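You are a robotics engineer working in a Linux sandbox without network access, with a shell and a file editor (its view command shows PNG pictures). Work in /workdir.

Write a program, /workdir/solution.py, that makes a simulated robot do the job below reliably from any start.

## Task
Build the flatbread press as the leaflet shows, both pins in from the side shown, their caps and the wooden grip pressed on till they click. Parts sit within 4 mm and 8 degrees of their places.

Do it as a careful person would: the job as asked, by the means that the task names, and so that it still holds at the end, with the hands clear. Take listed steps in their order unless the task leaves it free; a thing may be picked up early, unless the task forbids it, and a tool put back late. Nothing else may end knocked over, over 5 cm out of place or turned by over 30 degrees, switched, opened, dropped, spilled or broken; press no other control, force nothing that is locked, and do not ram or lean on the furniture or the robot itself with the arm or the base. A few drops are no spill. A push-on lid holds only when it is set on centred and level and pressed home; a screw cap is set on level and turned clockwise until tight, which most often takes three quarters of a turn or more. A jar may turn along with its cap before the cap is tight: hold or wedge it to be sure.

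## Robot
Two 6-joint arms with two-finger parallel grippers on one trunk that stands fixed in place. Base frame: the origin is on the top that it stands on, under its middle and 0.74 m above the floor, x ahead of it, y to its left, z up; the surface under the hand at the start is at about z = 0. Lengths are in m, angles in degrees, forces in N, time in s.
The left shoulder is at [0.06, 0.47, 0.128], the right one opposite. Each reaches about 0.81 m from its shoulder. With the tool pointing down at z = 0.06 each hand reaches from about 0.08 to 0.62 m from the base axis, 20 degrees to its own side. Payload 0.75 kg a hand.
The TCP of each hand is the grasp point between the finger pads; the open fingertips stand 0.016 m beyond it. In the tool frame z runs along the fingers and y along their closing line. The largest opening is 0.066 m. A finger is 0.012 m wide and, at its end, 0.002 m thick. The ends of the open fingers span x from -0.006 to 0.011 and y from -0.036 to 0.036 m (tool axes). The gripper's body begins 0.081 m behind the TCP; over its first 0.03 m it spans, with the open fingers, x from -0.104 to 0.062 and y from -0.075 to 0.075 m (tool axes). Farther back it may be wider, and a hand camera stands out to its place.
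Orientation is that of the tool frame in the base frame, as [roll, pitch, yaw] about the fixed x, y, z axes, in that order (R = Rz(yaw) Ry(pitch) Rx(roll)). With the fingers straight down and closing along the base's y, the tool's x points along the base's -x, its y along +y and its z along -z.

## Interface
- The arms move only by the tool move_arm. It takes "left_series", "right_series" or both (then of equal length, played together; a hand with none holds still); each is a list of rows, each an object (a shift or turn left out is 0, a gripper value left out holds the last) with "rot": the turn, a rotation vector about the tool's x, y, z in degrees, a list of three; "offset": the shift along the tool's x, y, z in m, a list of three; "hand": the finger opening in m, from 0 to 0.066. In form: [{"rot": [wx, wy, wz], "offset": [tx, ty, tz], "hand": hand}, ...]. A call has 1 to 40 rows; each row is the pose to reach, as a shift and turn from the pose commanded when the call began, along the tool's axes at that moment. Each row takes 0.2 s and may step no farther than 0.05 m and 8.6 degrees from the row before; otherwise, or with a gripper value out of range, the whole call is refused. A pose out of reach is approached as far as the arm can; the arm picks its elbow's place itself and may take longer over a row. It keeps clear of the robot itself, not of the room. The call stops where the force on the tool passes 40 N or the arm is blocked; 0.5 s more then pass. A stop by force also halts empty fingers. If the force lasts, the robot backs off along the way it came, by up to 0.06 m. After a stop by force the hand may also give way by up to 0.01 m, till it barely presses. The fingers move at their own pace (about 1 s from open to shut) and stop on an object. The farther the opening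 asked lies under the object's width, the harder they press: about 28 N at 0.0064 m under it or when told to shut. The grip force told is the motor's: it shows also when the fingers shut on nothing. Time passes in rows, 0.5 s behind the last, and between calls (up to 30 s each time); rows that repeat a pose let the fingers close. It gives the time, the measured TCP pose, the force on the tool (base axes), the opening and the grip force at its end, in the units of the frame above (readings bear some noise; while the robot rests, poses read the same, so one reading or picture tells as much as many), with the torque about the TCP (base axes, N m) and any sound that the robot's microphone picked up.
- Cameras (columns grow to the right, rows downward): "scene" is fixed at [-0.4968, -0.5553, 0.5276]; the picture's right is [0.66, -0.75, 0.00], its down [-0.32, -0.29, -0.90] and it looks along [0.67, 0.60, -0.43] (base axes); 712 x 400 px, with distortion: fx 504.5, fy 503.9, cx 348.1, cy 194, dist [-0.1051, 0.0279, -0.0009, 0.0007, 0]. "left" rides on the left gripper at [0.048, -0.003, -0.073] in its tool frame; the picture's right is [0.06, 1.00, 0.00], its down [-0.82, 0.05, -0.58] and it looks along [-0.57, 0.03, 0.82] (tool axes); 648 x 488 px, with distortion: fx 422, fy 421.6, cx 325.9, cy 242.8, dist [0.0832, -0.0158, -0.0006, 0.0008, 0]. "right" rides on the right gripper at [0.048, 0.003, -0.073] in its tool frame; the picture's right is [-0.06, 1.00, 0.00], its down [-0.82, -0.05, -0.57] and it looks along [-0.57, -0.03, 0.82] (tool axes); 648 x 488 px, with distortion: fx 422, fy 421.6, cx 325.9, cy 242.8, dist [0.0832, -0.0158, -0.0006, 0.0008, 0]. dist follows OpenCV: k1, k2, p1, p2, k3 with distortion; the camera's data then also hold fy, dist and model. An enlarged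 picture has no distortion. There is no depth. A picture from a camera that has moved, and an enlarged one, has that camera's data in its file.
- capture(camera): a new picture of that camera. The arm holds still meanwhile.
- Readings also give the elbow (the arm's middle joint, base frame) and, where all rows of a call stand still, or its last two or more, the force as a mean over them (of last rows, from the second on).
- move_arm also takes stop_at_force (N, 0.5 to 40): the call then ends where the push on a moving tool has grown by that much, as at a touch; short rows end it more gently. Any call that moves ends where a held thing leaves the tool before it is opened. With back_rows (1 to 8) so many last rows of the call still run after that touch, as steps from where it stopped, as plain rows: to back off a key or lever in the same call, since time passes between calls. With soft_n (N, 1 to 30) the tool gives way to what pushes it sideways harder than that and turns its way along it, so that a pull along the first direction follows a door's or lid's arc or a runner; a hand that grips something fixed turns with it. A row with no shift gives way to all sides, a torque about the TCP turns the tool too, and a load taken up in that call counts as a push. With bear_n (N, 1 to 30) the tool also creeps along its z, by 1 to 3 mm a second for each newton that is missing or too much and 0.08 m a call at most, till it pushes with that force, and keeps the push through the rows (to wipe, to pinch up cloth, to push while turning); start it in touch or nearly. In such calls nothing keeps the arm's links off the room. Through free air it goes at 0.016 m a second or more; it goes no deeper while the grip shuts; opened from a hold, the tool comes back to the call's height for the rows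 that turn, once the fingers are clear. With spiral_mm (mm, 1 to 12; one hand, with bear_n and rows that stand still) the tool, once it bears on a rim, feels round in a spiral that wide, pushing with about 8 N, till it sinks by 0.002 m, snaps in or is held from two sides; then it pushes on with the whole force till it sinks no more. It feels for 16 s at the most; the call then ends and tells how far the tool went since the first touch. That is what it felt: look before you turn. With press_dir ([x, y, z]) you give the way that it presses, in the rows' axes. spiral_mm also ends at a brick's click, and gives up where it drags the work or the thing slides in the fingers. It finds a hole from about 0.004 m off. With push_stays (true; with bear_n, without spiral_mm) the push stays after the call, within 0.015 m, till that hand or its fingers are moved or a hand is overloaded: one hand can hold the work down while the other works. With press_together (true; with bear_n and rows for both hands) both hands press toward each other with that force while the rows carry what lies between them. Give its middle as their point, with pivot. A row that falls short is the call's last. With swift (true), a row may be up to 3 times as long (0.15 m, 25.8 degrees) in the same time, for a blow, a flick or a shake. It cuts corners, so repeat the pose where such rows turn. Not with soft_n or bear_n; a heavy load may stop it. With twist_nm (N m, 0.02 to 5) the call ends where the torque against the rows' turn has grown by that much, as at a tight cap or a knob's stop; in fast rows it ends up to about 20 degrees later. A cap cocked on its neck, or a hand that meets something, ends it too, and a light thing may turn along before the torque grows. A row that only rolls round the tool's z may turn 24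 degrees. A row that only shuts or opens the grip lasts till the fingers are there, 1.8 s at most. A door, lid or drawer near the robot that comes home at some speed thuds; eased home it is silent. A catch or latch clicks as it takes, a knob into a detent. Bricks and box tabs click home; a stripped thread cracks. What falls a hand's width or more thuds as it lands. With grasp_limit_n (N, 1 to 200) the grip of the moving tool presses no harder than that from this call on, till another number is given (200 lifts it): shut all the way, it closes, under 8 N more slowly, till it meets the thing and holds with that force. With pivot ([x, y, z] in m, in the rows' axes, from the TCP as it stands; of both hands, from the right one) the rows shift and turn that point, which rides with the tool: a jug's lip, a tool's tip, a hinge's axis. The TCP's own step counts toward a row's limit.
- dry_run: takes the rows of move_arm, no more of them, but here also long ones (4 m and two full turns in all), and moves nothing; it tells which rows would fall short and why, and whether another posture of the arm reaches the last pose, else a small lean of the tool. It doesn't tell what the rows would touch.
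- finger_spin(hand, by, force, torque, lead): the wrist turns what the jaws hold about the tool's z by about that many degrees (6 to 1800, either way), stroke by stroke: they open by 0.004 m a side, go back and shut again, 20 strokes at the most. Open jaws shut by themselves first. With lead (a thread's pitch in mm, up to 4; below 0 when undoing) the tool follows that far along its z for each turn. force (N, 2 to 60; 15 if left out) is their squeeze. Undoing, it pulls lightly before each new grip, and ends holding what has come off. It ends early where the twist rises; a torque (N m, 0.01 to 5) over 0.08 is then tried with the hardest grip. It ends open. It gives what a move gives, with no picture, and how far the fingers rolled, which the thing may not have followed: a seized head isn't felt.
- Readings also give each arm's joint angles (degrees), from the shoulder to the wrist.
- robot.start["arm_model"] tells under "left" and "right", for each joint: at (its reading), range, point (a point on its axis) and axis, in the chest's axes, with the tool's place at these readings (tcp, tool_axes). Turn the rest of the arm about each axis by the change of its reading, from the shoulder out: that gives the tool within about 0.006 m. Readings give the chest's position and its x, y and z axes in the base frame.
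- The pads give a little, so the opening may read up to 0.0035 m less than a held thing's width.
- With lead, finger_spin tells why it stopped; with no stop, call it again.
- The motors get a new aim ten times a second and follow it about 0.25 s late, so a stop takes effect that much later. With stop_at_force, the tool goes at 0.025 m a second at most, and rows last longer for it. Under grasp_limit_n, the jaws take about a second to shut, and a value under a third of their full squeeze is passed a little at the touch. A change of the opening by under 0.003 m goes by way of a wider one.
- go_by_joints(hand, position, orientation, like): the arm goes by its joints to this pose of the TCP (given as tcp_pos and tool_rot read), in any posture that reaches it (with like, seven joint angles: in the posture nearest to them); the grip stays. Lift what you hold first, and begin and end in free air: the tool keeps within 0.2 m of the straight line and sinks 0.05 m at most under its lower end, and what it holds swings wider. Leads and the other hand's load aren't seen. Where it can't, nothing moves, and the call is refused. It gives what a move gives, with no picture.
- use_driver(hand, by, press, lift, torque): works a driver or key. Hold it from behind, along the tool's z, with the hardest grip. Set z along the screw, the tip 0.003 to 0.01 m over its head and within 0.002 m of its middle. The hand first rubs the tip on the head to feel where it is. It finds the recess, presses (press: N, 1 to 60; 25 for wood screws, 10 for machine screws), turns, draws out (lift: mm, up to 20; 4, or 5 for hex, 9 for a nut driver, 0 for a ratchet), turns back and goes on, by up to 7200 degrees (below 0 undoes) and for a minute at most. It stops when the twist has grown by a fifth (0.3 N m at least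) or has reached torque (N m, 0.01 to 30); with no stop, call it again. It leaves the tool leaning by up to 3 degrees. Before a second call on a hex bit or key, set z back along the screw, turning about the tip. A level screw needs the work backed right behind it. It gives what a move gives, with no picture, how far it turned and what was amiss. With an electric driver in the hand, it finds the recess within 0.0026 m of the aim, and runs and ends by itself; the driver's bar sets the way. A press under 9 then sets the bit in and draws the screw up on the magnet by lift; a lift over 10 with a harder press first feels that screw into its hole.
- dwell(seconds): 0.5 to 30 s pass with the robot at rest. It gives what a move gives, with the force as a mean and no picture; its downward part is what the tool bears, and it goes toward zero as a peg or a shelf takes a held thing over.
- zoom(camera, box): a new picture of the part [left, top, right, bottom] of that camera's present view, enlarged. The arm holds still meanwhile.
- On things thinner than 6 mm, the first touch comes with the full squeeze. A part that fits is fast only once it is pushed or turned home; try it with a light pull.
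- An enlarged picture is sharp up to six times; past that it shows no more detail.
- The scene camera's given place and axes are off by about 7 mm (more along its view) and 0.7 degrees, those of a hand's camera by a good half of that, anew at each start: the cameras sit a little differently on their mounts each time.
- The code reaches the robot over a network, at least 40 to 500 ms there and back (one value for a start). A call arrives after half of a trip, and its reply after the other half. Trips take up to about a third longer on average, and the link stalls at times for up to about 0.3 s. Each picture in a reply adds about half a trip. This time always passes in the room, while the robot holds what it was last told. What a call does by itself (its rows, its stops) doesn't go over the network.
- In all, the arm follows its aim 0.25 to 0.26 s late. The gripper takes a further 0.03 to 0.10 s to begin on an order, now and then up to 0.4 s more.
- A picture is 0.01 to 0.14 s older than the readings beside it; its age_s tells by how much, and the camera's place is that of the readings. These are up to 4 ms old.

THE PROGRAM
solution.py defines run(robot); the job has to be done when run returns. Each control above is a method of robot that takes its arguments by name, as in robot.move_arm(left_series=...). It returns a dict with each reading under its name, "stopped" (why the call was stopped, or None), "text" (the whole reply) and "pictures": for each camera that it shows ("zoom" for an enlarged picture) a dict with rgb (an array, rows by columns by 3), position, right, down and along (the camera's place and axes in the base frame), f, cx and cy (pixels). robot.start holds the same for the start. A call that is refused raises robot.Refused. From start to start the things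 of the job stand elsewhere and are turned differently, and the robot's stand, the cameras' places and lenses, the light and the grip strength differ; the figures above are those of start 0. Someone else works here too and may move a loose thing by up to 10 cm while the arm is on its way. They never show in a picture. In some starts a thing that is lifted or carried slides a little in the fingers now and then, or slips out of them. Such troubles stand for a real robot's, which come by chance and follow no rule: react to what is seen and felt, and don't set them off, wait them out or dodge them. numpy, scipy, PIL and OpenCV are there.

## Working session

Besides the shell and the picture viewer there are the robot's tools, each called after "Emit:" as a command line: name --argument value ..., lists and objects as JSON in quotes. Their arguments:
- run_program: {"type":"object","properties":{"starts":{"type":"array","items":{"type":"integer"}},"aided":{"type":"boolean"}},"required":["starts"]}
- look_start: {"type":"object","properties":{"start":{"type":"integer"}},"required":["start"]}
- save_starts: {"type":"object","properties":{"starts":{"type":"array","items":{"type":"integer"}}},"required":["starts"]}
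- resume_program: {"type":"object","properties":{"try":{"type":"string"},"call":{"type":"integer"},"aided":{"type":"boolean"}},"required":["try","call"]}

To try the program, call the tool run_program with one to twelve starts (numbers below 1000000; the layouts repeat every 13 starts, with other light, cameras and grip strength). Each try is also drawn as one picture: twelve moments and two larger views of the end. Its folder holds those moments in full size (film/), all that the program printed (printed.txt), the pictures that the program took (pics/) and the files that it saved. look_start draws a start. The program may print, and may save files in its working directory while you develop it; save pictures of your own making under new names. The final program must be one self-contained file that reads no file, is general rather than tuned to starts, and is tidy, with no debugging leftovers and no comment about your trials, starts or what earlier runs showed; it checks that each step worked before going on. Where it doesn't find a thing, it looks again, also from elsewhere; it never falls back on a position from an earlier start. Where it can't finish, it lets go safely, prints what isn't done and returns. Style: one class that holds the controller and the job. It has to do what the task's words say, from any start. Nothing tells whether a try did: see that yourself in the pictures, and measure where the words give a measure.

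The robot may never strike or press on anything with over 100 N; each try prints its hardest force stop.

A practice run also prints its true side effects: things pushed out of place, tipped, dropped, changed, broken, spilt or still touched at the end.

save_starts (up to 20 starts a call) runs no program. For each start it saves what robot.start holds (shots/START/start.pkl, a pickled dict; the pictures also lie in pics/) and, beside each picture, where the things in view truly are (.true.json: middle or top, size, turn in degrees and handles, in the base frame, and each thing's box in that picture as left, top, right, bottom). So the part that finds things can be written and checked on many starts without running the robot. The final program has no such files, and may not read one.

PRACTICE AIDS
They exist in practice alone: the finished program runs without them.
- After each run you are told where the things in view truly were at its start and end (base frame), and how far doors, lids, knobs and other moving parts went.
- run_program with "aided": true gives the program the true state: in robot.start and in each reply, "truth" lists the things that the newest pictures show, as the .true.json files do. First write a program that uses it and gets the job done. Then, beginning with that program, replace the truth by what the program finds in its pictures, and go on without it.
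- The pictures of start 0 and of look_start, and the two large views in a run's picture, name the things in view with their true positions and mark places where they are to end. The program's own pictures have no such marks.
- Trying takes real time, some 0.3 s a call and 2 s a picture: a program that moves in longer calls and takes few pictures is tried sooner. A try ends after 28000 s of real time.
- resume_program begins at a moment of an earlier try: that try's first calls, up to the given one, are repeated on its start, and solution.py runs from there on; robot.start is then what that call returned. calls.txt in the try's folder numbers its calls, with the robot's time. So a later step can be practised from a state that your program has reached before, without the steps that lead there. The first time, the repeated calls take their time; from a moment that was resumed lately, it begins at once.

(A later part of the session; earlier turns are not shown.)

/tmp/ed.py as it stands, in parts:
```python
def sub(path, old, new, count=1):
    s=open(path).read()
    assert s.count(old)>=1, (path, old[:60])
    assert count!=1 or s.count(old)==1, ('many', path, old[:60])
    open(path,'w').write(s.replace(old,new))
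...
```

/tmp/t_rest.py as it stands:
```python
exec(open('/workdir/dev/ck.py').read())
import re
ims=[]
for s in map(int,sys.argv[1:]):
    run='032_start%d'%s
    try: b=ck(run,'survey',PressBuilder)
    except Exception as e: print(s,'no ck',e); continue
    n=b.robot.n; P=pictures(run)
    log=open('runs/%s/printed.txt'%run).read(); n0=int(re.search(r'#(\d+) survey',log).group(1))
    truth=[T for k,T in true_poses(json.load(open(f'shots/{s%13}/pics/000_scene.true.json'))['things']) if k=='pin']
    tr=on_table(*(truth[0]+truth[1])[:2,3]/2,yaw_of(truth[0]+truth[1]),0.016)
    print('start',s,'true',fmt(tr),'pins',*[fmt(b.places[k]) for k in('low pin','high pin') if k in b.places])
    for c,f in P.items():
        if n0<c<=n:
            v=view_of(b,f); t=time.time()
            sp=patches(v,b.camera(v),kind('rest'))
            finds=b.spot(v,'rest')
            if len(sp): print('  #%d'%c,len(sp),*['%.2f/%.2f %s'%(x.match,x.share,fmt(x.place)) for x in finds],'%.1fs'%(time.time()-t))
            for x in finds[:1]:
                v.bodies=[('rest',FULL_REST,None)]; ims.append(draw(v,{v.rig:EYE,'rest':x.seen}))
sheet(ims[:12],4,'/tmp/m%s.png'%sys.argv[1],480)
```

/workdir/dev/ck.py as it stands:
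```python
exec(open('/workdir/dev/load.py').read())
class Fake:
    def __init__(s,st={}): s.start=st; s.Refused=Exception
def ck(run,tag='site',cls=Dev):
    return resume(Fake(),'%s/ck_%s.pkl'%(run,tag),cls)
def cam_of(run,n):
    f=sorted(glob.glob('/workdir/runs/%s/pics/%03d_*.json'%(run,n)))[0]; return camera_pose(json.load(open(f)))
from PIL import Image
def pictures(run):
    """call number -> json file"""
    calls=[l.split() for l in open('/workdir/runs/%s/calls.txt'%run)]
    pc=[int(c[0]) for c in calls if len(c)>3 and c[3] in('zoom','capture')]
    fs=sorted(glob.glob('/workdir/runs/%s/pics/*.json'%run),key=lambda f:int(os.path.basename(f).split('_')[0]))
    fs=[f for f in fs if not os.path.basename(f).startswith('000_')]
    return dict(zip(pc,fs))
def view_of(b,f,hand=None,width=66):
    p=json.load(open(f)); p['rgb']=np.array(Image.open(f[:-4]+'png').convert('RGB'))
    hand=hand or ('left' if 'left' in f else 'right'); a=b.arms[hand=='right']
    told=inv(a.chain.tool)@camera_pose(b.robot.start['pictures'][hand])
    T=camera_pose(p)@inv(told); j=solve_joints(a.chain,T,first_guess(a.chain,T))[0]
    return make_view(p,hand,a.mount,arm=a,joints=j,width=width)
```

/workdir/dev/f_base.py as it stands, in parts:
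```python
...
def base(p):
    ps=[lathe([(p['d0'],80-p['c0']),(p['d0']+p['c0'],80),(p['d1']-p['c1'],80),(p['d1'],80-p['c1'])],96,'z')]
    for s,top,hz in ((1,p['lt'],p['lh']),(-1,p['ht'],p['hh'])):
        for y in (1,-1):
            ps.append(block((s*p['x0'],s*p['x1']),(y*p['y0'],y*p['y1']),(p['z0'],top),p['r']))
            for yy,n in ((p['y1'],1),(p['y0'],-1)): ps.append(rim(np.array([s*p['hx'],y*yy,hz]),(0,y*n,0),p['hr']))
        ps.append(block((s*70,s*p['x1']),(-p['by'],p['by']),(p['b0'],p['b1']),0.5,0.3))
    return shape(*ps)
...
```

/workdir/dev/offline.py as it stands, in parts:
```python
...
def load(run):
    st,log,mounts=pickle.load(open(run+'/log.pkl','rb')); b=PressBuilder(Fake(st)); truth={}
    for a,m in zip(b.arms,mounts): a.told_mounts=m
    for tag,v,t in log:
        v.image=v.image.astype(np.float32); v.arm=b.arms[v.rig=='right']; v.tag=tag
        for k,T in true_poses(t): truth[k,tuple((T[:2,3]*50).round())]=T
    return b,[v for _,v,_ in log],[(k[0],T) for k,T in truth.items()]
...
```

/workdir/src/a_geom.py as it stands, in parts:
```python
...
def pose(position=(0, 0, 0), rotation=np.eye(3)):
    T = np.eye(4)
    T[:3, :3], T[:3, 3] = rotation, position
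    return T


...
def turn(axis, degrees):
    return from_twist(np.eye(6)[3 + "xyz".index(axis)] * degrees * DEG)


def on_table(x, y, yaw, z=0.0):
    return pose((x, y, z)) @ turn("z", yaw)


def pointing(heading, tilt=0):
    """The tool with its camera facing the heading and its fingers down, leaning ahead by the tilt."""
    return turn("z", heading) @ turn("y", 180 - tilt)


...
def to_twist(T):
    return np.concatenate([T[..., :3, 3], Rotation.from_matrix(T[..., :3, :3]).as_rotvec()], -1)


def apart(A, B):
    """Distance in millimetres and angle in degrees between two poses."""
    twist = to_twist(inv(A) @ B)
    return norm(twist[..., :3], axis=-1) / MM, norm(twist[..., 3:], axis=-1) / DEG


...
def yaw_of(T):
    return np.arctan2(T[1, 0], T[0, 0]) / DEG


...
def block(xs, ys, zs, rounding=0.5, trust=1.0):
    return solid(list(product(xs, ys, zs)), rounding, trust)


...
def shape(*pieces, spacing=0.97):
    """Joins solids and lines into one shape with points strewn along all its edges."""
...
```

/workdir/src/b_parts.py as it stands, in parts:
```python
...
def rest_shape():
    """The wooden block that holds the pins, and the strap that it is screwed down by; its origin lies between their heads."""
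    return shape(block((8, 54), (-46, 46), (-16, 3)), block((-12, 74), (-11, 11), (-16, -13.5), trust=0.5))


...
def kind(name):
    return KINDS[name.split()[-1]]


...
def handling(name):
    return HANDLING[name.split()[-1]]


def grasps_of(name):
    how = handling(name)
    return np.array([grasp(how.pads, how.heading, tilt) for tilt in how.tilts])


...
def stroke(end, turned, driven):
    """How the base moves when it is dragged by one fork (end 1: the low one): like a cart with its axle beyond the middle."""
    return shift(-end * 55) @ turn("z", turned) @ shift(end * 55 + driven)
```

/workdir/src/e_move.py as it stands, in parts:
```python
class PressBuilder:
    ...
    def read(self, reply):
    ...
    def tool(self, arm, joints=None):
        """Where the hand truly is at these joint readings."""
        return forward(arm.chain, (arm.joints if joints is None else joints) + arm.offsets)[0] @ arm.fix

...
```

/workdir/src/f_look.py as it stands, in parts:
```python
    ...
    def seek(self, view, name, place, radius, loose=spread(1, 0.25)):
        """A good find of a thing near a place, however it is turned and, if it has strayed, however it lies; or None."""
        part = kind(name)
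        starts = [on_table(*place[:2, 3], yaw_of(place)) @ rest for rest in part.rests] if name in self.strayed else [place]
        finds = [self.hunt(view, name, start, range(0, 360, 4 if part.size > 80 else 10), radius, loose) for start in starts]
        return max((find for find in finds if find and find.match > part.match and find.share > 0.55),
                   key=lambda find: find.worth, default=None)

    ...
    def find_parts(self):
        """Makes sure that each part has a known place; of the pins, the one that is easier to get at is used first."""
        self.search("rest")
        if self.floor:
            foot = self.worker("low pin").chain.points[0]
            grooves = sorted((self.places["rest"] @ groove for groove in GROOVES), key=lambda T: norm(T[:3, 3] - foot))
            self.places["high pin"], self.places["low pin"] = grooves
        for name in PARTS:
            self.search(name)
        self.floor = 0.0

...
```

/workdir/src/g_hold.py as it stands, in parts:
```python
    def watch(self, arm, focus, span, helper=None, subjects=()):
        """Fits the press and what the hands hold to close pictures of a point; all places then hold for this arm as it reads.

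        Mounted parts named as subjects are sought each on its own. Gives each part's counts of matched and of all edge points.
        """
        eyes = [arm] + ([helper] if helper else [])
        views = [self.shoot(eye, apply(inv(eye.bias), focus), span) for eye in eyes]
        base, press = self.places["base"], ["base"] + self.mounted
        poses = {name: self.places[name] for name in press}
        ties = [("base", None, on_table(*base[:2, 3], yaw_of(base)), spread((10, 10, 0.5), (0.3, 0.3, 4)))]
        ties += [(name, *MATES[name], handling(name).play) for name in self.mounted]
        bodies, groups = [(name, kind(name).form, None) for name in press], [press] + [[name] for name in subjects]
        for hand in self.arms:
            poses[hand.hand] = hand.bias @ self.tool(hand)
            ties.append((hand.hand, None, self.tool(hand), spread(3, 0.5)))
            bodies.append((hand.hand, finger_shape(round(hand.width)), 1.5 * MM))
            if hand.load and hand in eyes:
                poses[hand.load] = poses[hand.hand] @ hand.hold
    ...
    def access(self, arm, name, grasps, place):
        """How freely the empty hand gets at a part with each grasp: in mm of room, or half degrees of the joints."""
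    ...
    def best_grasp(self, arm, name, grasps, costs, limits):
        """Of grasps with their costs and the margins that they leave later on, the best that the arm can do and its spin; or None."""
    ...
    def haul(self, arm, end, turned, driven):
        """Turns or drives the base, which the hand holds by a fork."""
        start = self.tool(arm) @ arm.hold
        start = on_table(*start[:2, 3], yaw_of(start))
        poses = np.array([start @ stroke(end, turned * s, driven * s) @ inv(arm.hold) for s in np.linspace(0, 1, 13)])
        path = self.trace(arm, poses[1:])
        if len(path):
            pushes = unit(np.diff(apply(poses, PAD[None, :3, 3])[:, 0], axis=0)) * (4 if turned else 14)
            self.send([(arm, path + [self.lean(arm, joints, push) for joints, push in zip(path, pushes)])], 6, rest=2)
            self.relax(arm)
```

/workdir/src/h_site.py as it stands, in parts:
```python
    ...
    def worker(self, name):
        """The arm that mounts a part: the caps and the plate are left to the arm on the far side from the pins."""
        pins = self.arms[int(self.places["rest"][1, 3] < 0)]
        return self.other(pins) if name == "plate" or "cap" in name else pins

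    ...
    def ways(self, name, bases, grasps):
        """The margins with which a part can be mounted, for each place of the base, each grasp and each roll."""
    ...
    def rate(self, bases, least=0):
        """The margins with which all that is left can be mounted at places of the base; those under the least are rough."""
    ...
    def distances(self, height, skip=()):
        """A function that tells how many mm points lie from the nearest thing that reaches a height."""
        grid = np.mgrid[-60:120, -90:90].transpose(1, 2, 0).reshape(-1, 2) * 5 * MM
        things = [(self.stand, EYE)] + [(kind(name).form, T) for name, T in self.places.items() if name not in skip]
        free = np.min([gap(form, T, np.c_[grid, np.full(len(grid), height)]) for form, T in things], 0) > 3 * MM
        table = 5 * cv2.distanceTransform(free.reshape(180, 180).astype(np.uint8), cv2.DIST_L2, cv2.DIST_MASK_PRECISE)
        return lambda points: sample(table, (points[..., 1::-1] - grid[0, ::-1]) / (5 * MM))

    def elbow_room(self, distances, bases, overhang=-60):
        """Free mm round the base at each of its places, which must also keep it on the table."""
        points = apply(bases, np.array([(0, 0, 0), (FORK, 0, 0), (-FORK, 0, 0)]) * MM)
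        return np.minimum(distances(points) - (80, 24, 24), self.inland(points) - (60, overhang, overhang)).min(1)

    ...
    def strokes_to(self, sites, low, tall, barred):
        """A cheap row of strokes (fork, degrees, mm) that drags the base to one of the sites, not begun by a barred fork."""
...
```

```bash
cd /workdir; cat /tmp/ed.py; python3 - <<'EOF'
exec(open('/tmp/ed.py').read())
sub(P,"shape(block((8, 54), (-46, 46), (-16, 3)), block((-12, 74), (-11, 11), (-16, -13.5), trust=0.5))","shape(block((11.2, 56), (-48.4, 48.4), (-16, 1.8)), block((-10.5, 77), (-11.5, 11.5), (-16, -13), trust=0.5))")
EOF
sed -i "s/try: b=ck(run,'survey',PressBuilder)/try: b=ck(run,'survey',PressBuilder)/" /tmp/t_rest.py
(python3 /tmp/t_rest.py 26 27 28 30 31 > /tmp/o1 2>&1 &) ; python3 /tmp/t_rest.py 32 33 34 35 36 37 > /tmp/o2 2>&1; sleep 10; cat /tmp/o1 /tmp/o2
```

```text
def sub(path, old, new, count=1):
    s=open(path).read()
    assert s.count(old)>=1, (path, old[:60])
    assert count!=1 or s.count(old)==1, ('many', path, old[:60])
    open(path,'w').write(s.replace(old,new))
def cut(path, first, last, new):
    s=open(path).read()
    a=s.index(first); b=s.index(last,a) if last else len(s)
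    open(path,'w').write(s[:a]+new+s[b:])
G,P,A,V,M,L,H,S,I=['/workdir/src/'+n+'.py' for n in 'a_geom b_parts c_arm d_vision e_move f_look g_hold h_site i_steps'.split()]
start 26 true [90.0 -303.0 16.0 | 0.0 0.0 90.0] pins [58.8 -300.7 15.7 | -0.0 0.1 88.6] [123.0 -301.8 16.1 | -0.0 -0.0 88.7]
  #45 1 0.5s
  #47 1 0.6s
  #49 2 0.85/1.00 [91.9 -301.5 13.3 | 0.1 0.4 89.3] 1.6s
  #51 2 1.3s
  #56 1 0.8s
  #72 2 0.76/1.00 [90.9 -301.6 13.7 | 0.1 0.4 89.3] 1.2s
  #80 2 0.81/0.85 [90.2 -302.1 13.9 | 0.0 0.1 89.5] 1.3s
start 27 true [260.0 353.0 16.0 | 0.0 0.0 -90.0] pins [218.4 357.5 15.8 | -0.0 -0.1 -88.9] [283.5 358.8 15.5 | -0.0 0.2 -88.5]
  #45 1 0.76/0.81 [251.0 359.0 13.8 | -0.0 -0.3 -88.5] 0.9s
  #47 1 0.87/1.00 [251.2 356.8 14.4 | -0.1 0.3 -88.2] 1.1s
  #49 1 0.6s
start 28 true [210.0 353.0 16.0 | 0.0 0.0 -90.0] pins [250.2 352.0 15.1 | -0.0 -0.1 -90.7] [187.0 346.3 14.3 | -0.1 0.3 -90.4]
  #83 1 0.75/0.72 [217.8 351.9 14.1 | 0.1 -0.0 -90.2] 0.9s
  #85 1 0.81/1.00 [215.6 351.4 13.7 | -0.1 0.5 -90.2] 1.0s
  #87 2 0.72/0.66 [215.3 347.9 15.6 | -0.0 0.1 -90.0] 1.1s
  #89 1 0.4s
start 30 true [90.0 -303.0 16.0 | 0.0 0.0 90.0] pins [65.2 -302.9 15.8 | 0.0 0.0 89.3] [127.5 -304.6 15.0 | -0.1 0.3 90.1]
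  #43 1 0.4s
  #45 1 0.5s
  #47 2 0.89/1.00 [96.1 -301.2 14.1 | 0.1 0.3 90.3] 1.4s
  #49 2 1.2s
start 31 true [90.0 -303.0 16.0 | 0.0 0.0 90.0] pins [121.8 -303.9 15.5 | -0.0 0.3 89.3] [59.6 -301.9 16.1 | -0.0 0.0 88.5]
  #43 1 0.4s
  #45 1 0.6s
  #47 2 0.85/0.87 [90.7 -301.0 14.2 | 0.1 0.2 89.7] 1.4s
  #49 1 0.9s
start 32 true [210.0 403.0 16.0 | 0.0 0.0 -90.0] pins [239.3 403.3 15.5 | -0.0 0.1 -90.2] [175.6 404.4 15.1 | 0.0 0.1 -91.0]
  #36 1 0.8s
  #38 2 0.74/1.00 [208.6 405.1 13.8 | 0.1 0.2 -89.6] 1.2s
  #40 1 0.5s
  #54 1 0.5s
  #60 1 0.4s
  #62 1 0.73/0.82 [209.0 405.4 14.9 | -0.1 -0.1 -89.8] 0.9s
  #66 1 0.4s
  #68 1 0.76/1.00 [208.6 405.1 13.9 | 0.1 0.2 -89.6] 0.8s
  #70 1 0.7s
  #121 1 0.87/1.00 [209.1 410.4 15.3 | 0.1 -0.0 -89.7] 1.2s
  #123 2 0.85/1.00 [208.3 408.3 16.2 | -0.2 0.0 -88.7] 2.2s
  #125 2 0.86/1.00 [208.1 409.3 14.9 | -0.0 -0.1 -89.4] 2.1s
  #128 1 0.8s
  #130 2 0.75/1.00 [208.5 405.0 13.9 | 0.0 0.1 -89.6] 1.6s
  #132 1 0.4s
  #146 1 0.6s
  #152 1 0.6s
  #154 1 0.72/0.84 [209.0 405.7 14.7 | -0.1 -0.1 -89.8] 1.1s
  #158 1 0.6s
  #160 2 0.76/1.00 [208.7 405.4 14.1 | 0.0 0.3 -89.6] 1.6s
start 33 true [90.0 -303.0 16.0 | 0.0 0.0 90.0] pins [52.0 -305.5 15.8 | -0.0 0.0 89.3] [115.8 -306.9 15.4 | 0.0 -0.1 89.1]
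  #43 1 0.6s
  #45 1 0.5s
  #47 1 0.83/1.00 [85.1 -306.1 13.2 | 0.3 0.3 90.0] 0.8s
  #49 2 1.1s
  #54 2 1.2s
  #70 2 0.83/1.00 [84.5 -306.2 13.6 | 0.0 0.3 90.0] 1.1s
  #74 1 0.5s
  #78 2 0.80/0.79 [83.2 -307.3 14.7 | 0.0 0.1 90.1] 1.3s
start 34 true [210.0 353.0 16.0 | 0.0 0.0 -90.0] pins [239.9 352.3 15.4 | -0.0 0.2 -90.1] [176.0 351.7 15.3 | 0.0 0.2 -91.3]
  #39 1 0.81/0.60 [207.9 353.9 14.8 | 0.2 0.1 -89.6] 0.7s
  #41 2 0.87/1.00 [207.9 351.3 14.5 | -0.1 0.3 -89.6] 1.2s
  #43 2 0.79/0.70 [210.0 353.7 15.3 | 0.2 0.3 -89.5] 1.1s
start 35 true [90.0 -303.0 16.0 | 0.0 0.0 90.0] pins [55.0 -304.6 15.8 | -0.0 -0.0 89.0] [117.5 -304.2 16.1 | 0.0 -0.0 89.0]
  #45 1 0.4s
  #47 1 0.5s
  #49 2 0.85/1.00 [86.5 -302.0 13.4 | 0.2 0.1 89.6] 1.4s
  #51 1 0.7s
  #56 1 1.0s
  #72 2 0.77/1.00 [86.3 -303.9 13.6 | 0.1 0.3 89.7] 1.2s
  #76 1 0.4s
  #80 2 0.79/0.79 [84.4 -304.7 14.6 | 0.0 0.1 89.8] 1.1s
start 36 true [210.0 303.0 16.0 | 0.0 0.0 -90.0] pins [240.4 304.8 15.4 | -0.0 0.4 -90.3] [175.8 304.6 15.5 | -0.0 0.2 -90.7]
  #40 1 0.72/0.81 [209.3 305.3 14.3 | 0.0 -0.1 -90.0] 0.7s
  #42 1 0.89/1.00 [208.9 302.9 14.7 | -0.1 0.3 -89.8] 0.9s
  #44 2 0.77/0.89 [209.1 299.9 15.6 | 0.0 0.2 -89.9] 1.3s
  #46 1 0.7s
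  #55 1 0.7s
start 37 true [160.0 353.0 16.0 | 0.0 0.0 -90.0] pins [125.7 351.4 15.5 | -0.0 -0.0 -89.4] [190.0 352.5 15.1 | -0.1 0.1 -90.1]
  #40 1 0.76/0.92 [159.5 351.4 12.6 | 0.2 0.4 -89.4] 1.0s
  #42 2 0.66/0.92 [159.3 352.7 12.0 | -0.6 0.4 -89.1] 1.1s
```

```bash
cd /workdir; python3 - <<'EOF'
exec(open('/tmp/ed.py').read())
sub(L,'''            foot = self.worker("low pin").chain.points[0]
            grooves = sorted((self.places["rest"] @ groove for groove in GROOVES), key=lambda T: norm(T[:3, 3] - foot))
''','''            foot = self.worker("low pin").chain.points[0]
            self.places["rest"] = rest = level(self.places["rest"]) @ kind("rest").rests[0]
            grooves = sorted((rest @ groove for groove in GROOVES), key=lambda T: norm(T[:3, 3] - foot))
''')
sub(G,'''def pointing(''','''def level(T):
    """The pose on the table that lies under a pose."""
    return on_table(*T[:2, 3], yaw_of(T))


def pointing(''')
sub(L,"starts = [on_table(*place[:2, 3], yaw_of(place)) @ rest for rest","starts = [level(place) @ rest for rest")
sub(H,'''("base", None, on_table(*base[:2, 3], yaw_of(base)), spread''','''("base", None, level(self.places["base"]), spread''')
sub(H,'''        base, press = self.places["base"], ["base"] + self.mounted
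''','''        press = ["base"] + self.mounted
''')
sub(H,'''        start = self.tool(arm) @ arm.hold
        start = on_table(*start[:2, 3], yaw_of(start))
''','''        start = level(self.tool(arm) @ arm.hold)
''')
EOF
cat > /tmp/t_site.py <<'EOF'
exec(open('/workdir/dev/ck.py').read())
for s in map(int,sys.argv[1:]):
    class B(PressBuilder):
        def allowed(s,*a): return True
    b=B(Fake(pickle.load(open(f'/workdir/shots/{s}/start.pkl','rb')))); b.floor=0
    b.places,b.table=pickle.load(open('/workdir/dev/worlds.pkl','rb'))[s]
    foot=b.worker('low pin').chain.points[0]
    b.places['high pin'],b.places['low pin']=sorted((b.places['high pin'],b.places['low pin']),key=lambda T:norm(T[:3,3]-foot))
    t=time.time(); low,tall=(b.distances(h,('base',)) for h in (0.012,0.11))
    r0=min(b.rate(b.places['base'][None])[0],b.elbow_room(low,b.places['base'][None],0)[0])
    sites,m=b.sites(low); t1=time.time()
    st=b.strokes_to(sites,low,tall,[])
    end=b.places['base']
    for k in st: end=end@stroke(*k)
    print('layout',s,'base',fmt(b.places['base']),'rate %.0f'%r0,'sites',len(sites),m,fmt(end),'%.0f'%b.rate(end[None])[0],'%.0fs %.0fs'%(t1-t,time.time()-t1),[(k[0],k[1]*n,k[2]*n) for k,n in ((k,len(list(g))) for k,g in groupby(st))])
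    b.places['base']=end; out=[]
    for name in PARTS[1:]:
        arm=b.worker(name); suited=grasps_of(name); seated=b.ways(name,end[None],suited)[0].max(1)
        g=b.best_grasp(arm,name,suited,2*np.arange(len(suited)),seated)
        if g is None: out.append(name+' NONE')
        else:
            k=np.argmin([apart(turn('x',0)@inv(g[1])@g[0],x)[1] for x in suited])
            out.append('%s t%d s%d a%.0f/%.0f'%(name,handling(name).tilts[k],round(to_twist(g[1])[3]/DEG),b.access(arm,name,g[0][None],b.places[name])[0],seated[k]))
        b.places[name]=end@SEATS[name]; b.mounted.append(name)
    print('    ',' | '.join(out),flush=True)
EOF
(python3 /tmp/t_site.py 0 1 2 3 4 5 6 > /tmp/o1 2>&1 &) ; python3 /tmp/t_site.py 7 8 9 10 11 12 > /tmp/o2 2>&1; sleep 30; cat /tmp/o1 /tmp/o2
```

```text
layout 0 base [223.0 34.0 0.0 | 0.0 0.0 -131.0] rate 9 sites 15 22 [256.6 62.7 0.0 | 0.0 0.0 -101.0] 23 23s 0s [(1, 30, 0), (1, 0, -42)]
     plate t0 s0 a40/40 | low pin t10 s0 a19/25 | low cap t25 s0 a20/24 | lever t10 s0 a37/26 | high pin t0 s0 a26/23 | high cap t20 s0 a25/34 | grip t15 s0 a40/40
layout 1 base [238.0 30.0 0.0 | 0.0 0.0 63.0] rate 23 sites 8 22 [242.8 13.0 0.0 | 0.0 0.0 73.0] 22 9s 0s [(-1, 10, 0), (-1, 0, -14)]
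     plate t0 s0 a40/27 | low pin t10 s0 a34/30 | low cap t25 s0 a35/32 | lever t0 s0 a36/35 | high pin t0 s0 a40/22 | high cap t25 s0 a38/24 | grip t0 s0 a20/40
layout 2 base [194.0 -5.0 0.0 | 0.0 0.0 177.0] rate -25 sites 13 22 [238.2 6.8 0.0 | 0.0 0.0 107.0] 26 44s 0s [(-1, 0, -14), (-1, -20, 0), (1, -50, 0)]
     plate t0 s0 a40/29 | low pin t10 s0 a34/38 | low cap t25 s0 a29/29 | lever t0 s0 a25/34 | high pin t10 s-14 a27/33 | high cap t25 s0 a38/40 | grip t15 s0 a30/40
layout 3 base [191.0 -23.0 0.0 | 0.0 0.0 -6.0] rate 21 sites 9 22 [242.8 13.9 0.0 | 0.0 0.0 -56.0] 26 49s 0s [(1, 0, 28), (-1, -50, 0)]
     plate t0 s0 a40/33 | low pin t5 s0 a28/39 | low cap t25 s0 a37/40 | lever t0 s0 a40/29 | high pin t0 s0 a26/31 | high cap t25 s0 a36/26 | grip t15 s0 a26/33
layout 4 base [178.0 72.0 0.0 | 0.0 0.0 78.0] rate -99 sites 3 22 [193.5 61.3 0.0 | 0.0 0.0 -82.0] 23 36s 1s [(1, -50, 0), (-1, -70, 0), (1, -40, 0), (1, 0, 28)]
     plate t0 s0 a40/40 | low pin t5 s0 a28/27 | low cap t20 s0 a22/32 | lever t0 s0 a40/21 | high pin t0 s0 a26/30 | high cap t15 s0 a5/23 | grip t0 s0 a40/40
layout 5 base [168.0 75.0 0.0 | 0.0 0.0 -179.0] rate -99 sites 3 22 [206.2 43.6 0.0 | 0.0 0.0 -89.0] 24 37s 0s [(-1, 10, 0), (-1, 0, -28), (-1, 30, 0), (1, 30, 0), (1, 0, 56), (1, 20, 0)]
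     plate t0 s0 a40/40 | low pin t5 s0 a28/33 | low cap t20 s0 a25/24 | lever t0 s0 a40/25 | high pin t0 s0 a26/33 | high cap t15 s0 a21/28 | grip t15 s0 a38/40
layout 6 base [230.0 91.0 0.0 | 0.0 0.0 -119.0] rate 17 sites 8 22 [245.0 60.1 0.0 | 0.0 0.0 -129.0] 25 24s 0s [(-1, 0, 14), (-1, -20, 0), (1, 10, 0)]
     plate t0 s0 a22/20 | low pin t10 s0 a34/29 | low cap t25 s0 a35/25 | lever t0 s0 a40/40 | high pin t10 s-14 a5/40 | high cap t25 s0 a32/30 | grip t0 s0 a7/16
layout 7 base [177.0 82.0 0.0 | 0.0 0.0 105.0] rate -99 sites 2 22 [221.1 80.6 0.0 | 0.0 0.0 -85.0] 23 16s 0s [(-1, 70, 0), (1, 70, 0), (-1, 30, 0)]
     plate t0 s0 a34/40 | low pin t5 s0 a28/31 | low cap t25 s0 a30/32 | lever t0 s0 a12/9 | high pin t0 s0 a26/23 | high cap t20 s0 a23/29 | grip t15 s0 a40/40
layout 8 base [200.0 -6.0 0.0 | 0.0 0.0 -160.0] rate -16 sites 9 22 [241.1 53.1 0.0 | 0.0 0.0 -130.0] 25 55s 0s [(-1, 0, -42), (-1, 30, 0), (-1, 0, -28)]
     plate t0 s0 a40/23 | low pin t10 s0 a34/30 | low cap t20 s0 a21/25 | lever t0 s0 a40/40 | high pin t10 s-14 a27/40 | high cap t25 s0 a38/33 | grip t0 s0 a12/15
layout 9 base [230.0 102.0 0.0 | 0.0 0.0 56.0] rate -99 sites 11 22 [259.2 67.5 0.0 | 0.0 0.0 -54.0] 25 41s 0s [(1, -80, 0), (-1, -30, 0), (-1, 0, -14)]
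     plate t0 s0 a40/40 | low pin t5 s0 a27/40 | low cap t20 s0 a19/33 | lever t20 s0 a32/25 | high pin t0 s0 a25/26 | high cap t25 s0 a36/40 | grip t15 s0 a21/25
layout 10 base [197.0 -38.0 0.0 | 0.0 0.0 -175.0] rate -11 sites 9 22 [258.0 4.4 0.0 | 0.0 0.0 125.0] 19 41s 0s [(1, 0, -28), (1, -50, 0), (1, 0, -14), (1, -10, 0)]
     plate t0 s0 a28/29 | low pin t10 s0 a34/19 | low cap t25 s0 a26/36 | lever t0 s0 a15/32 | high pin t10 s0 a40/39 | high cap t25 s0 a38/39 | grip t15 s0 a40/40
layout 11 base [191.0 37.0 0.0 | 0.0 0.0 90.0] rate 11 sites 8 22 [200.6 65.8 0.0 | 0.0 0.0 100.0] 26 15s 0s [(-1, 0, 28), (-1, 10, 0)]
     plate t10 s0 a29/26 | low pin t10 s0 a21/40 | low cap t20 s0 a30/35 | lever t0 s0 a40/40 | high pin t5 s0 a5/40 | high cap t25 s0 a38/40 | grip t15 s0 a35/40
layout 12 base [150.0 -6.0 0.0 | 0.0 0.0 85.0] rate 7 sites 9 22 [197.5 -4.3 0.0 | 0.0 0.0 75.0] 25 29s 0s [(-1, 20, 0), (1, -30, 0)]
     plate t0 s0 a40/34 | low pin t10 s0 a21/40 | low cap t20 s0 a13/28 | lever t0 s0 a20/35 | high pin t5 s0 a5/21 | high cap t20 s0 a23/28 | grip t15 s0 a40/40
```

```bash
cd /workdir; grep -n "" runs/032_start36/printed.txt | sed -n 1,70p | cut -c1-220 | grep -v "   look" | head -50; python3 - <<'EOF'
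exec(open('/workdir/dev/ck.py').read())
P=pictures('032_start36'); print({k:os.path.basename(v) for k,v in P.items() if 170<k<215})
EOF
```

```text
1:#38 gauge 12 [1.  0.5 0.5 0.3 0.5 1.5 0.9 2.8 1.2 0.2 0.9 1.1]
2:#38 gauge 12 [1.  0.5 0.5 0.3 0.5 1.5 0.9 2.8 1.2 0.2 0.9 1.1]
3:#38 survey t=76 cpu=20
4:#56 leaflet [-110.0 90.0 0.0 | 0.0 0.0 -174.0] base [196.2 -37.4 0.0 | 0.0 0.0 -174.8] plate [71.1 -289.1 -0.6 | 0.1 -0.0 -17.1] lever [267.8 166.5 8.7 | -0.1 0.0 -167.1] low pin [240.4 304.8 15.4 | -0.0 0.4 -90.3] hig
5:checkpoint survey call 56
6:#56 sites 12 22 cpu=87
7:#56 drag [196.2 -37.4 0.0 | 0.0 0.0 -174.8] [(-1, -10, 0), (-1, 0, -28), (1, -30, 0)]
8:#69 take right base True 39.7 [-92.4 -0.7 58.6 | 179.5 -0.4 -179.8]
9:#78 inspect base moved 6 mm 1 deg
10:#79  -> True [231.0 -49.6 -1.4 | -0.5 -0.0 172.4]
11:#79 drag [231.0 -49.6 -1.4 | -0.5 -0.0 172.4] [(1, -30, 0)]
12:#91 take left base True 40.1 [-93.3 -0.0 41.3 | -179.6 -0.0 -0.1]
13:#98 inspect base moved 5 mm 1 deg
14:#99  -> True [237.0 -20.5 -0.5 | 0.1 -0.2 143.8]
15:checkpoint site call 99
16:#99 == mount plate t=206 cpu=93
17:#105 TRUTH plate off 96 {'centre': [0.173, -0.333, 0.013], 'size': [0.152, 0.182, 0.026], 'yaw': -104.0, 'tilt': 0, 'foot_top_z': [0.0, 0.026]}
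18:#105 take right plate False 65.9 
19:#107 SEARCH plate [ 0.074 -0.29   0.008]
20:#109  found plate [159.1 -326.9 -0.8 | 0.2 0.3 -13.6]
21:#111 inspect plate moved 95 mm 3 deg
22:#121 take right plate True 15.8 [12.4 0.4 29.3 | -178.8 0.4 179.9]
31:#161 judge plate 0.91(375) [-0.1 -0.6  0.6] 
32:#163 state base [236.4 -20.5 -0.6 | 0.0 0.3 144.1] plate [-0.1 -0.6 0.6 | -0.2 -0.2 0.1]
33:#163 == mount low pin t=290 cpu=105
34:#174 take left low pin True 18.3 [0.8 -0.0 8.4 | -179.1 -9.8 179.8]
35:Trouble: the low pin slipped out of the fingers.
36:#175 LET GO [None, None]
37:   #176 stopped: stopped in row 2 (left hand): the held thing left the tool; the commanded pose is now the measured one
38:#179 SEARCH low pin [0.238 0.306 0.   ]
39:#182 TRUTH pin off 67 {'centre': [0.242, 0.284, 0.018], 'size': [0.02, 0.02, 0.07], 'yaw': 52.0, 'tilt': 75, 'foot_top_z': [-0.002, 0.038]}
40:#182  found low pin [239.6 312.8 15.5 | -0.0 -0.2 -87.2]
41:#182 review
42:#187 judge plate 0.98(176) [ 0.1 -0.9 -0.1] 
43:#188 == mount low pin t=333 cpu=114
44:#190 SEARCH low pin [0.24  0.313 0.015]
45:#192  found low pin [240.1 311.8 10.1 | 0.4 6.5 -86.5]
46:#194 SEARCH low pin [0.24  0.312 0.01 ]
47:#198  found low pin [239.5 312.0 9.8 | -0.3 6.5 -93.1]
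48:#200 inspect low pin moved 6 mm 9 deg
49:   #215 stopped: stopped in row 1 (left hand): the force on the tool passed its limit at 46 N (the readings are from after the stop); the commanded pose is now the measured one
50:#215 take left low pin True 21.3 [0.7 0.0 9.5 | 179.9 -10.4 179.4]
51:#218 TRUTH pin off 14 {'centre': [0.24, 0.278, 0.064], 'size': [0.02, 0.02, 0.07], 'yaw': 69.0, 'tilt': 74, 'foot_top_z': [0.043, 0.085]}
52:#222 TRUTH pin off 14 {'centre': [0.201, 0.088, 0.045], 'size': [0.02, 0.02, 0.07], 'yaw': 37.0, 'tilt': 68, 'foot_top_z': [0.021, 0.069]}
67:#278 judge low pin 0.93(313) [-2.1  0.2 -0.8] 
68:#283 state base [235.3 -22.5 -2.2 | -0.7 -0.5 143.3] plate [0.4 -0.6 0.2 | -0.2 -0.1 0.2] low pin [-2.1 0.2 -0.8 | 0.0 0.0 -0.2]
69:#283 == mount low cap t=461 cpu=151
70:#296 take right low cap True 18.7 [3.2 -0.0 11.4 | 178.8 -19.4 -179.3]
{182: '212_left.json', 185: '216_zoom.json', 187: '218_zoom.json', 190: '221_zoom.json', 192: '224_left.json', 194: '226_zoom.json', 196: '228_left.json', 198: '231_left.json', 200: '233_zoom.json', 202: '235_zoom.json'}
```

Emit:
run_program --starts '[38,39]' --aided true

```text
start 38: the program ran to its end; ended at 867 s after 661 calls; force stops 1, the hardest at 52 N; side effects: none; picture: runs/036_start38/film.png
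truly, at the start (base frame, m): press base middle [0.15, -0.006, 0.033], turned -5.0 degrees; press plate middle [0.067, -0.26, 0.013], turned -80.0 degrees; press lever middle [0.056, 0.235, 0.008], turned 91.0 degrees; hinge pin middle [0.192, 0.326, 0.016], turned 180.0 degrees; hinge pin middle [0.128, 0.326, 0.016], turned 180.0 degrees; wooden grip middle [0.064, 0.182, 0.012], turned 76.0 degrees; pin cap middle [0.272, -0.097, 0.01], turned 159.0 degrees; pin cap middle [0.249, -0.188, 0.01], turned 152.0 degrees
truly, at the end (base frame, m): press base middle [0.192, 0.021, 0.033], turned -15.0 degrees; press plate middle [0.196, 0.036, 0.033], turned -15.0 degrees; press lever middle [0.196, 0.036, 0.054], turned -15.0 degrees; hinge pin middle [0.218, 0.114, 0.033], turned 76.0 degrees; hinge pin middle [0.128, 0.326, 0.016], turned 180.0 degrees; wooden grip middle [0.064, 0.182, 0.012], turned 76.0 degrees; pin cap middle [0.272, -0.097, 0.01], turned 159.0 degrees; pin cap middle [0.186, 0.122, 0.033], turned -104.0 degrees
 (row 21: the arm would meet the robot's
   #631 dry_run left hand would fall short: row 15, 16, 17, 18, 19, 20, 21, 22, 23, 24, 25, 26, 27, 28, 29, 30, 31, 32, 33, 34, 35, 36, 37, 38, 39, 40 (row 15: the ar
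   #632 dry_run left hand would fall short: row 22, 23, 24, 25, 26, 27, 28, 29, 30, 31, 32, 33, 34, 35, 36, 37, 38, 39, 40 (row 22: the arm would meet the robot's bod
#632 grasp high pin [122.5 354.3 12.2 | -0.0 0.1 -90.7] None
Trouble: the high pin lies where it can't be taken.
#632 LET GO [None, None]
#636 review
#640 judge low cap 0.00(0) [-0. -0.  0.] lever 0.89(80) [-0.3  0.6 -0.1] swing 0.7
#642 judge low cap 0.86(159) [ 1.7  0.1 -0.2] lever 0.94(185) [0.  0.9 0.1] swing -0.3
#644 == mount high pin t=857 cpu=115
   #649 dry_run left hand would fall short: row 31, 32, 33, 34, 35, 36, 37, 38, 39, 40 (row 31: the arm would meet the robot's body; short by 0.005 m and 2.0 degrees;
   #650 dry_run left hand would fall short: row 17, 18, 19, 20, 21, 22, 23, 24 (row 17: the arm would meet the robot's body; short by 0.005 m and 0.0 degrees; no clea
   #651 dry_run left hand would fall short: row 36, 37, 38, 39, 40 (row 36: the arm would meet the robot's body; short by 0.007 m and 0.0 degrees; no clear posture re
   #652 dry_run left hand would fall short: row 35, 36, 37 (row 35: the arm would meet the robot's body; short by 0.004 m and 0.0 degrees; no clear posture reaches th
#652 grasp high pin [122.6 354.6 12.0 | -0.0 0.1 -90.6] None
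   #653 dry_run left hand would fall short: row 17, 18, 19, 20, 21, 22, 23, 24 (row 17: the arm would meet the robot's body; short by 0.005 m and 0.0 degrees; no clea
   #654 dry_run left hand would fall short: row 35, 36, 37 (row 35: the arm would meet the robot's body; short by 0.004 m and 0.0 degrees; no clear posture reaches th
   #655 dry_run left hand would fall short: row 21, 22, 23, 24, 25, 26, 27, 28, 29, 30, 31, 32, 33, 34, 35, 36, 37, 38, 39, 40 (row 21: the arm would meet the robot's
   #656 dry_run left hand would fall short: row 16, 17, 18, 19, 20, 21, 22, 23, 24, 25, 26, 27, 28, 29, 30, 31, 32, 33, 34, 35, 36, 37, 38, 39, 40 (row 16: the arm wo
   #657 dry_run left hand would fall short: row 23, 24, 25, 26, 27, 28, 29, 30, 31, 32, 33, 34, 35, 36, 37, 38, 39, 40 (row 23: the arm would meet the robot's body; s
#657 grasp high pin [122.6 354.6 12.0 | -0.0 0.1 -90.6] None
Trouble: the high pin lies where it can't be taken.
#657 LET GO [None, None]
Not done: high pin, high cap, grip
#661 end t=866 cpu=116 rss=197

start 39: the program ran to its end; ended at 830 s after 584 calls; force stops 0; side effects: none; picture: runs/036_start39/film.png
truly, at the start (base frame, m): press base middle [0.223, 0.034, 0.033], turned 139.0 degrees; press plate middle [0.203, 0.317, 0.013], turned -88.0 degrees; press lever middle [0.18, -0.164, 0.008], turned -98.0 degrees; hinge pin middle [0.058, -0.276, 0.016], turned 0.0 degrees; hinge pin middle [0.122, -0.276, 0.016], turned 0.0 degrees; wooden grip middle [0.184, -0.272, 0.012], turned -84.0 degrees; pin cap middle [0.009, 0.094, 0.01], turned -24.0 degrees; pin cap middle [0.053, 0.206, 0.01], turned 17.0 degrees; leaflet middle [0.501, 0.005, 0.133], turned -91.0 degrees
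truly, at the end (base frame, m): press base middle [0.246, 0.051, 0.033], turned 169.0 degrees; press plate middle [0.244, 0.036, 0.033], turned 169.0 degrees; press lever middle [0.243, 0.037, 0.054], turned 169.0 degrees; hinge pin middle [0.263, 0.147, 0.053], turned -101.0 degrees; hinge pin middle [0.227, -0.043, 0.033], turned 80.0 degrees; wooden grip middle [0.218, -0.092, 0.054], turned 169.0 degrees; pin cap middle [0.259, -0.049, 0.033], turned 80.0 degrees; pin cap middle [0.296, 0.14, 0.053], turned -101.0 degrees; leaflet middle [0.501, 0.005, 0.133], turned -91.0 degrees
  -0.3   0.1] [-0.3 -1.4  0.7] 0.98(170) 0.96(51) 0.97(112) | 0.95(406) 0.91(164) 0.89(119)
#472    look [-23.8   0.3  -0.6] [ 0.2 -0.4 -0. ] 0.96(179) 0.89(59) 0.97(112) | 0.93(409) 0.88(166) 0.92(109)
#478    look [-12.6   0.2   1.3] [-0.2  1.4 -0.9] 0.99(142) 1.00(26) 0.98(112) | 0.97(281) 0.96(82) 0.89(99)
#482    look [-12.4  -0.4  -0.3] [-0.   0.9 -0.5] 0.98(140) 0.96(27) 0.98(111) | 0.94(280) 0.87(80) 0.89(93)
#485    look [-6.9 -0.7 -0.3] [-0.3  1.1 -0.3] 0.99(147) 1.00(27) 0.98(112) | 0.97(261) 0.92(64) 0.91(74)
#493    look [-6.9 -0.9  0.1] [0.1 0.5 0.3] 0.95(145) 0.93(27) 0.96(112) | 0.94(105) 1.00(29) 0.76(19)
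#498 press [-7.  -1.1  0.7]
   #500 move_arm heard: snap
#506 judge high pin 0.97(74) [-0.7 -0.2 -0.5] high cap 0.98(194) [ 1.3  0.3 -0.4] swing 0.5
#509 state base [249.3 50.6 -0.6 | -0.0 -0.2 -101.6] high pin [-0.7 -0.2 -0.5 | 0.0 -0.2 -0.7] high cap [2.1 0.4 -0.9 | 0.5 0.4 -0.7]
#509 == mount grip t=722 cpu=105
#515 grasp grip [184.8 -270.9 12.6 | -0.1 0.4 -173.9] [-7.2 0.0 10.6 | 180.0 15.0 180.0]
#527 take right grip True 22.9 m=0.88 [-3.8 0.0 12.6 | 179.6 -15.6 179.9]
#536    look [-40.5  -1.8  -2.1] [-0.1  0.2 -0.3] 0.87(483) 0.84(158) 0.94(180) | 0.89(424) 0.79(168) 0.88(161)
#542    look [-29.    0.1  -0.6] [-0.3  0.  -0.4] 0.91(298) 0.94(140) 0.97(171) | 0.93(273) 0.90(143) 0.91(150)
#545    look [-29.1   0.2   0. ] [-0.4  0.2 -0.1] 0.94(271) 0.94(139) 0.97(173) | 0.92(271) 0.89(143) 0.90(151)
#548    look [-24.3  -0.3  -0. ] [-0.4  0.3 -0.4] 0.95(261) 0.95(124) 0.95(173) | 0.93(237) 0.91(109) 0.91(152)
#552    look [-17.2   0.2   0.1] [-0.3  0.1 -0.6] 0.88(206) 0.92(101) 0.98(177) | 0.96(224) 0.97(95) 0.91(154)
#556    look [-9.2 -0.   0.1] [-0.2 -0.2 -0.6] 0.95(153) 0.95(77) 0.93(178) | 0.98(220) 1.00(79) 0.91(148)
#560    look [-3.   0.   0.3] [-0.   0.3 -0.8] 0.95(101) 0.97(60) 0.94(186) | 0.98(214) 1.00(69) 0.92(138)
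#560 press [-3.   0.   0.3]
   #563 move_arm heard: snap
#566    look [0.7 0.  0.6] [-0.3 -0.1 -0.4] 0.95(82) 0.98(50) 0.92(190) | 0.98(157) 1.00(33) 0.92(138)
#569    look [0.6 0.2 0.5] [ 0.3 -0.1 -0.3] 0.95(79) 0.98(51) 0.92(188) | 0.97(189) 1.00(49) 0.91(136)
#574 judge high cap 0.00(0) [-0. -0.  0.] grip 0.93(419) [0.3 0.1 0.4] swing -0.2
#576 state base [249.9 51.4 -0.0 | 0.4 0.3 -101.2] high cap [-0.0 -0.0 0.0 | -0.0 0.0 0.0] grip [0.3 0.3 0.7 | -0.2 0.1 0.0]
#576 review
#583 judge high cap 0.00(0) [-0.  0.  0.] grip 0.86(216) [ 0.6 -0.1  0. ] swing -0.2
The press is built.
#584 end t=830 cpu=118 rss=192
```

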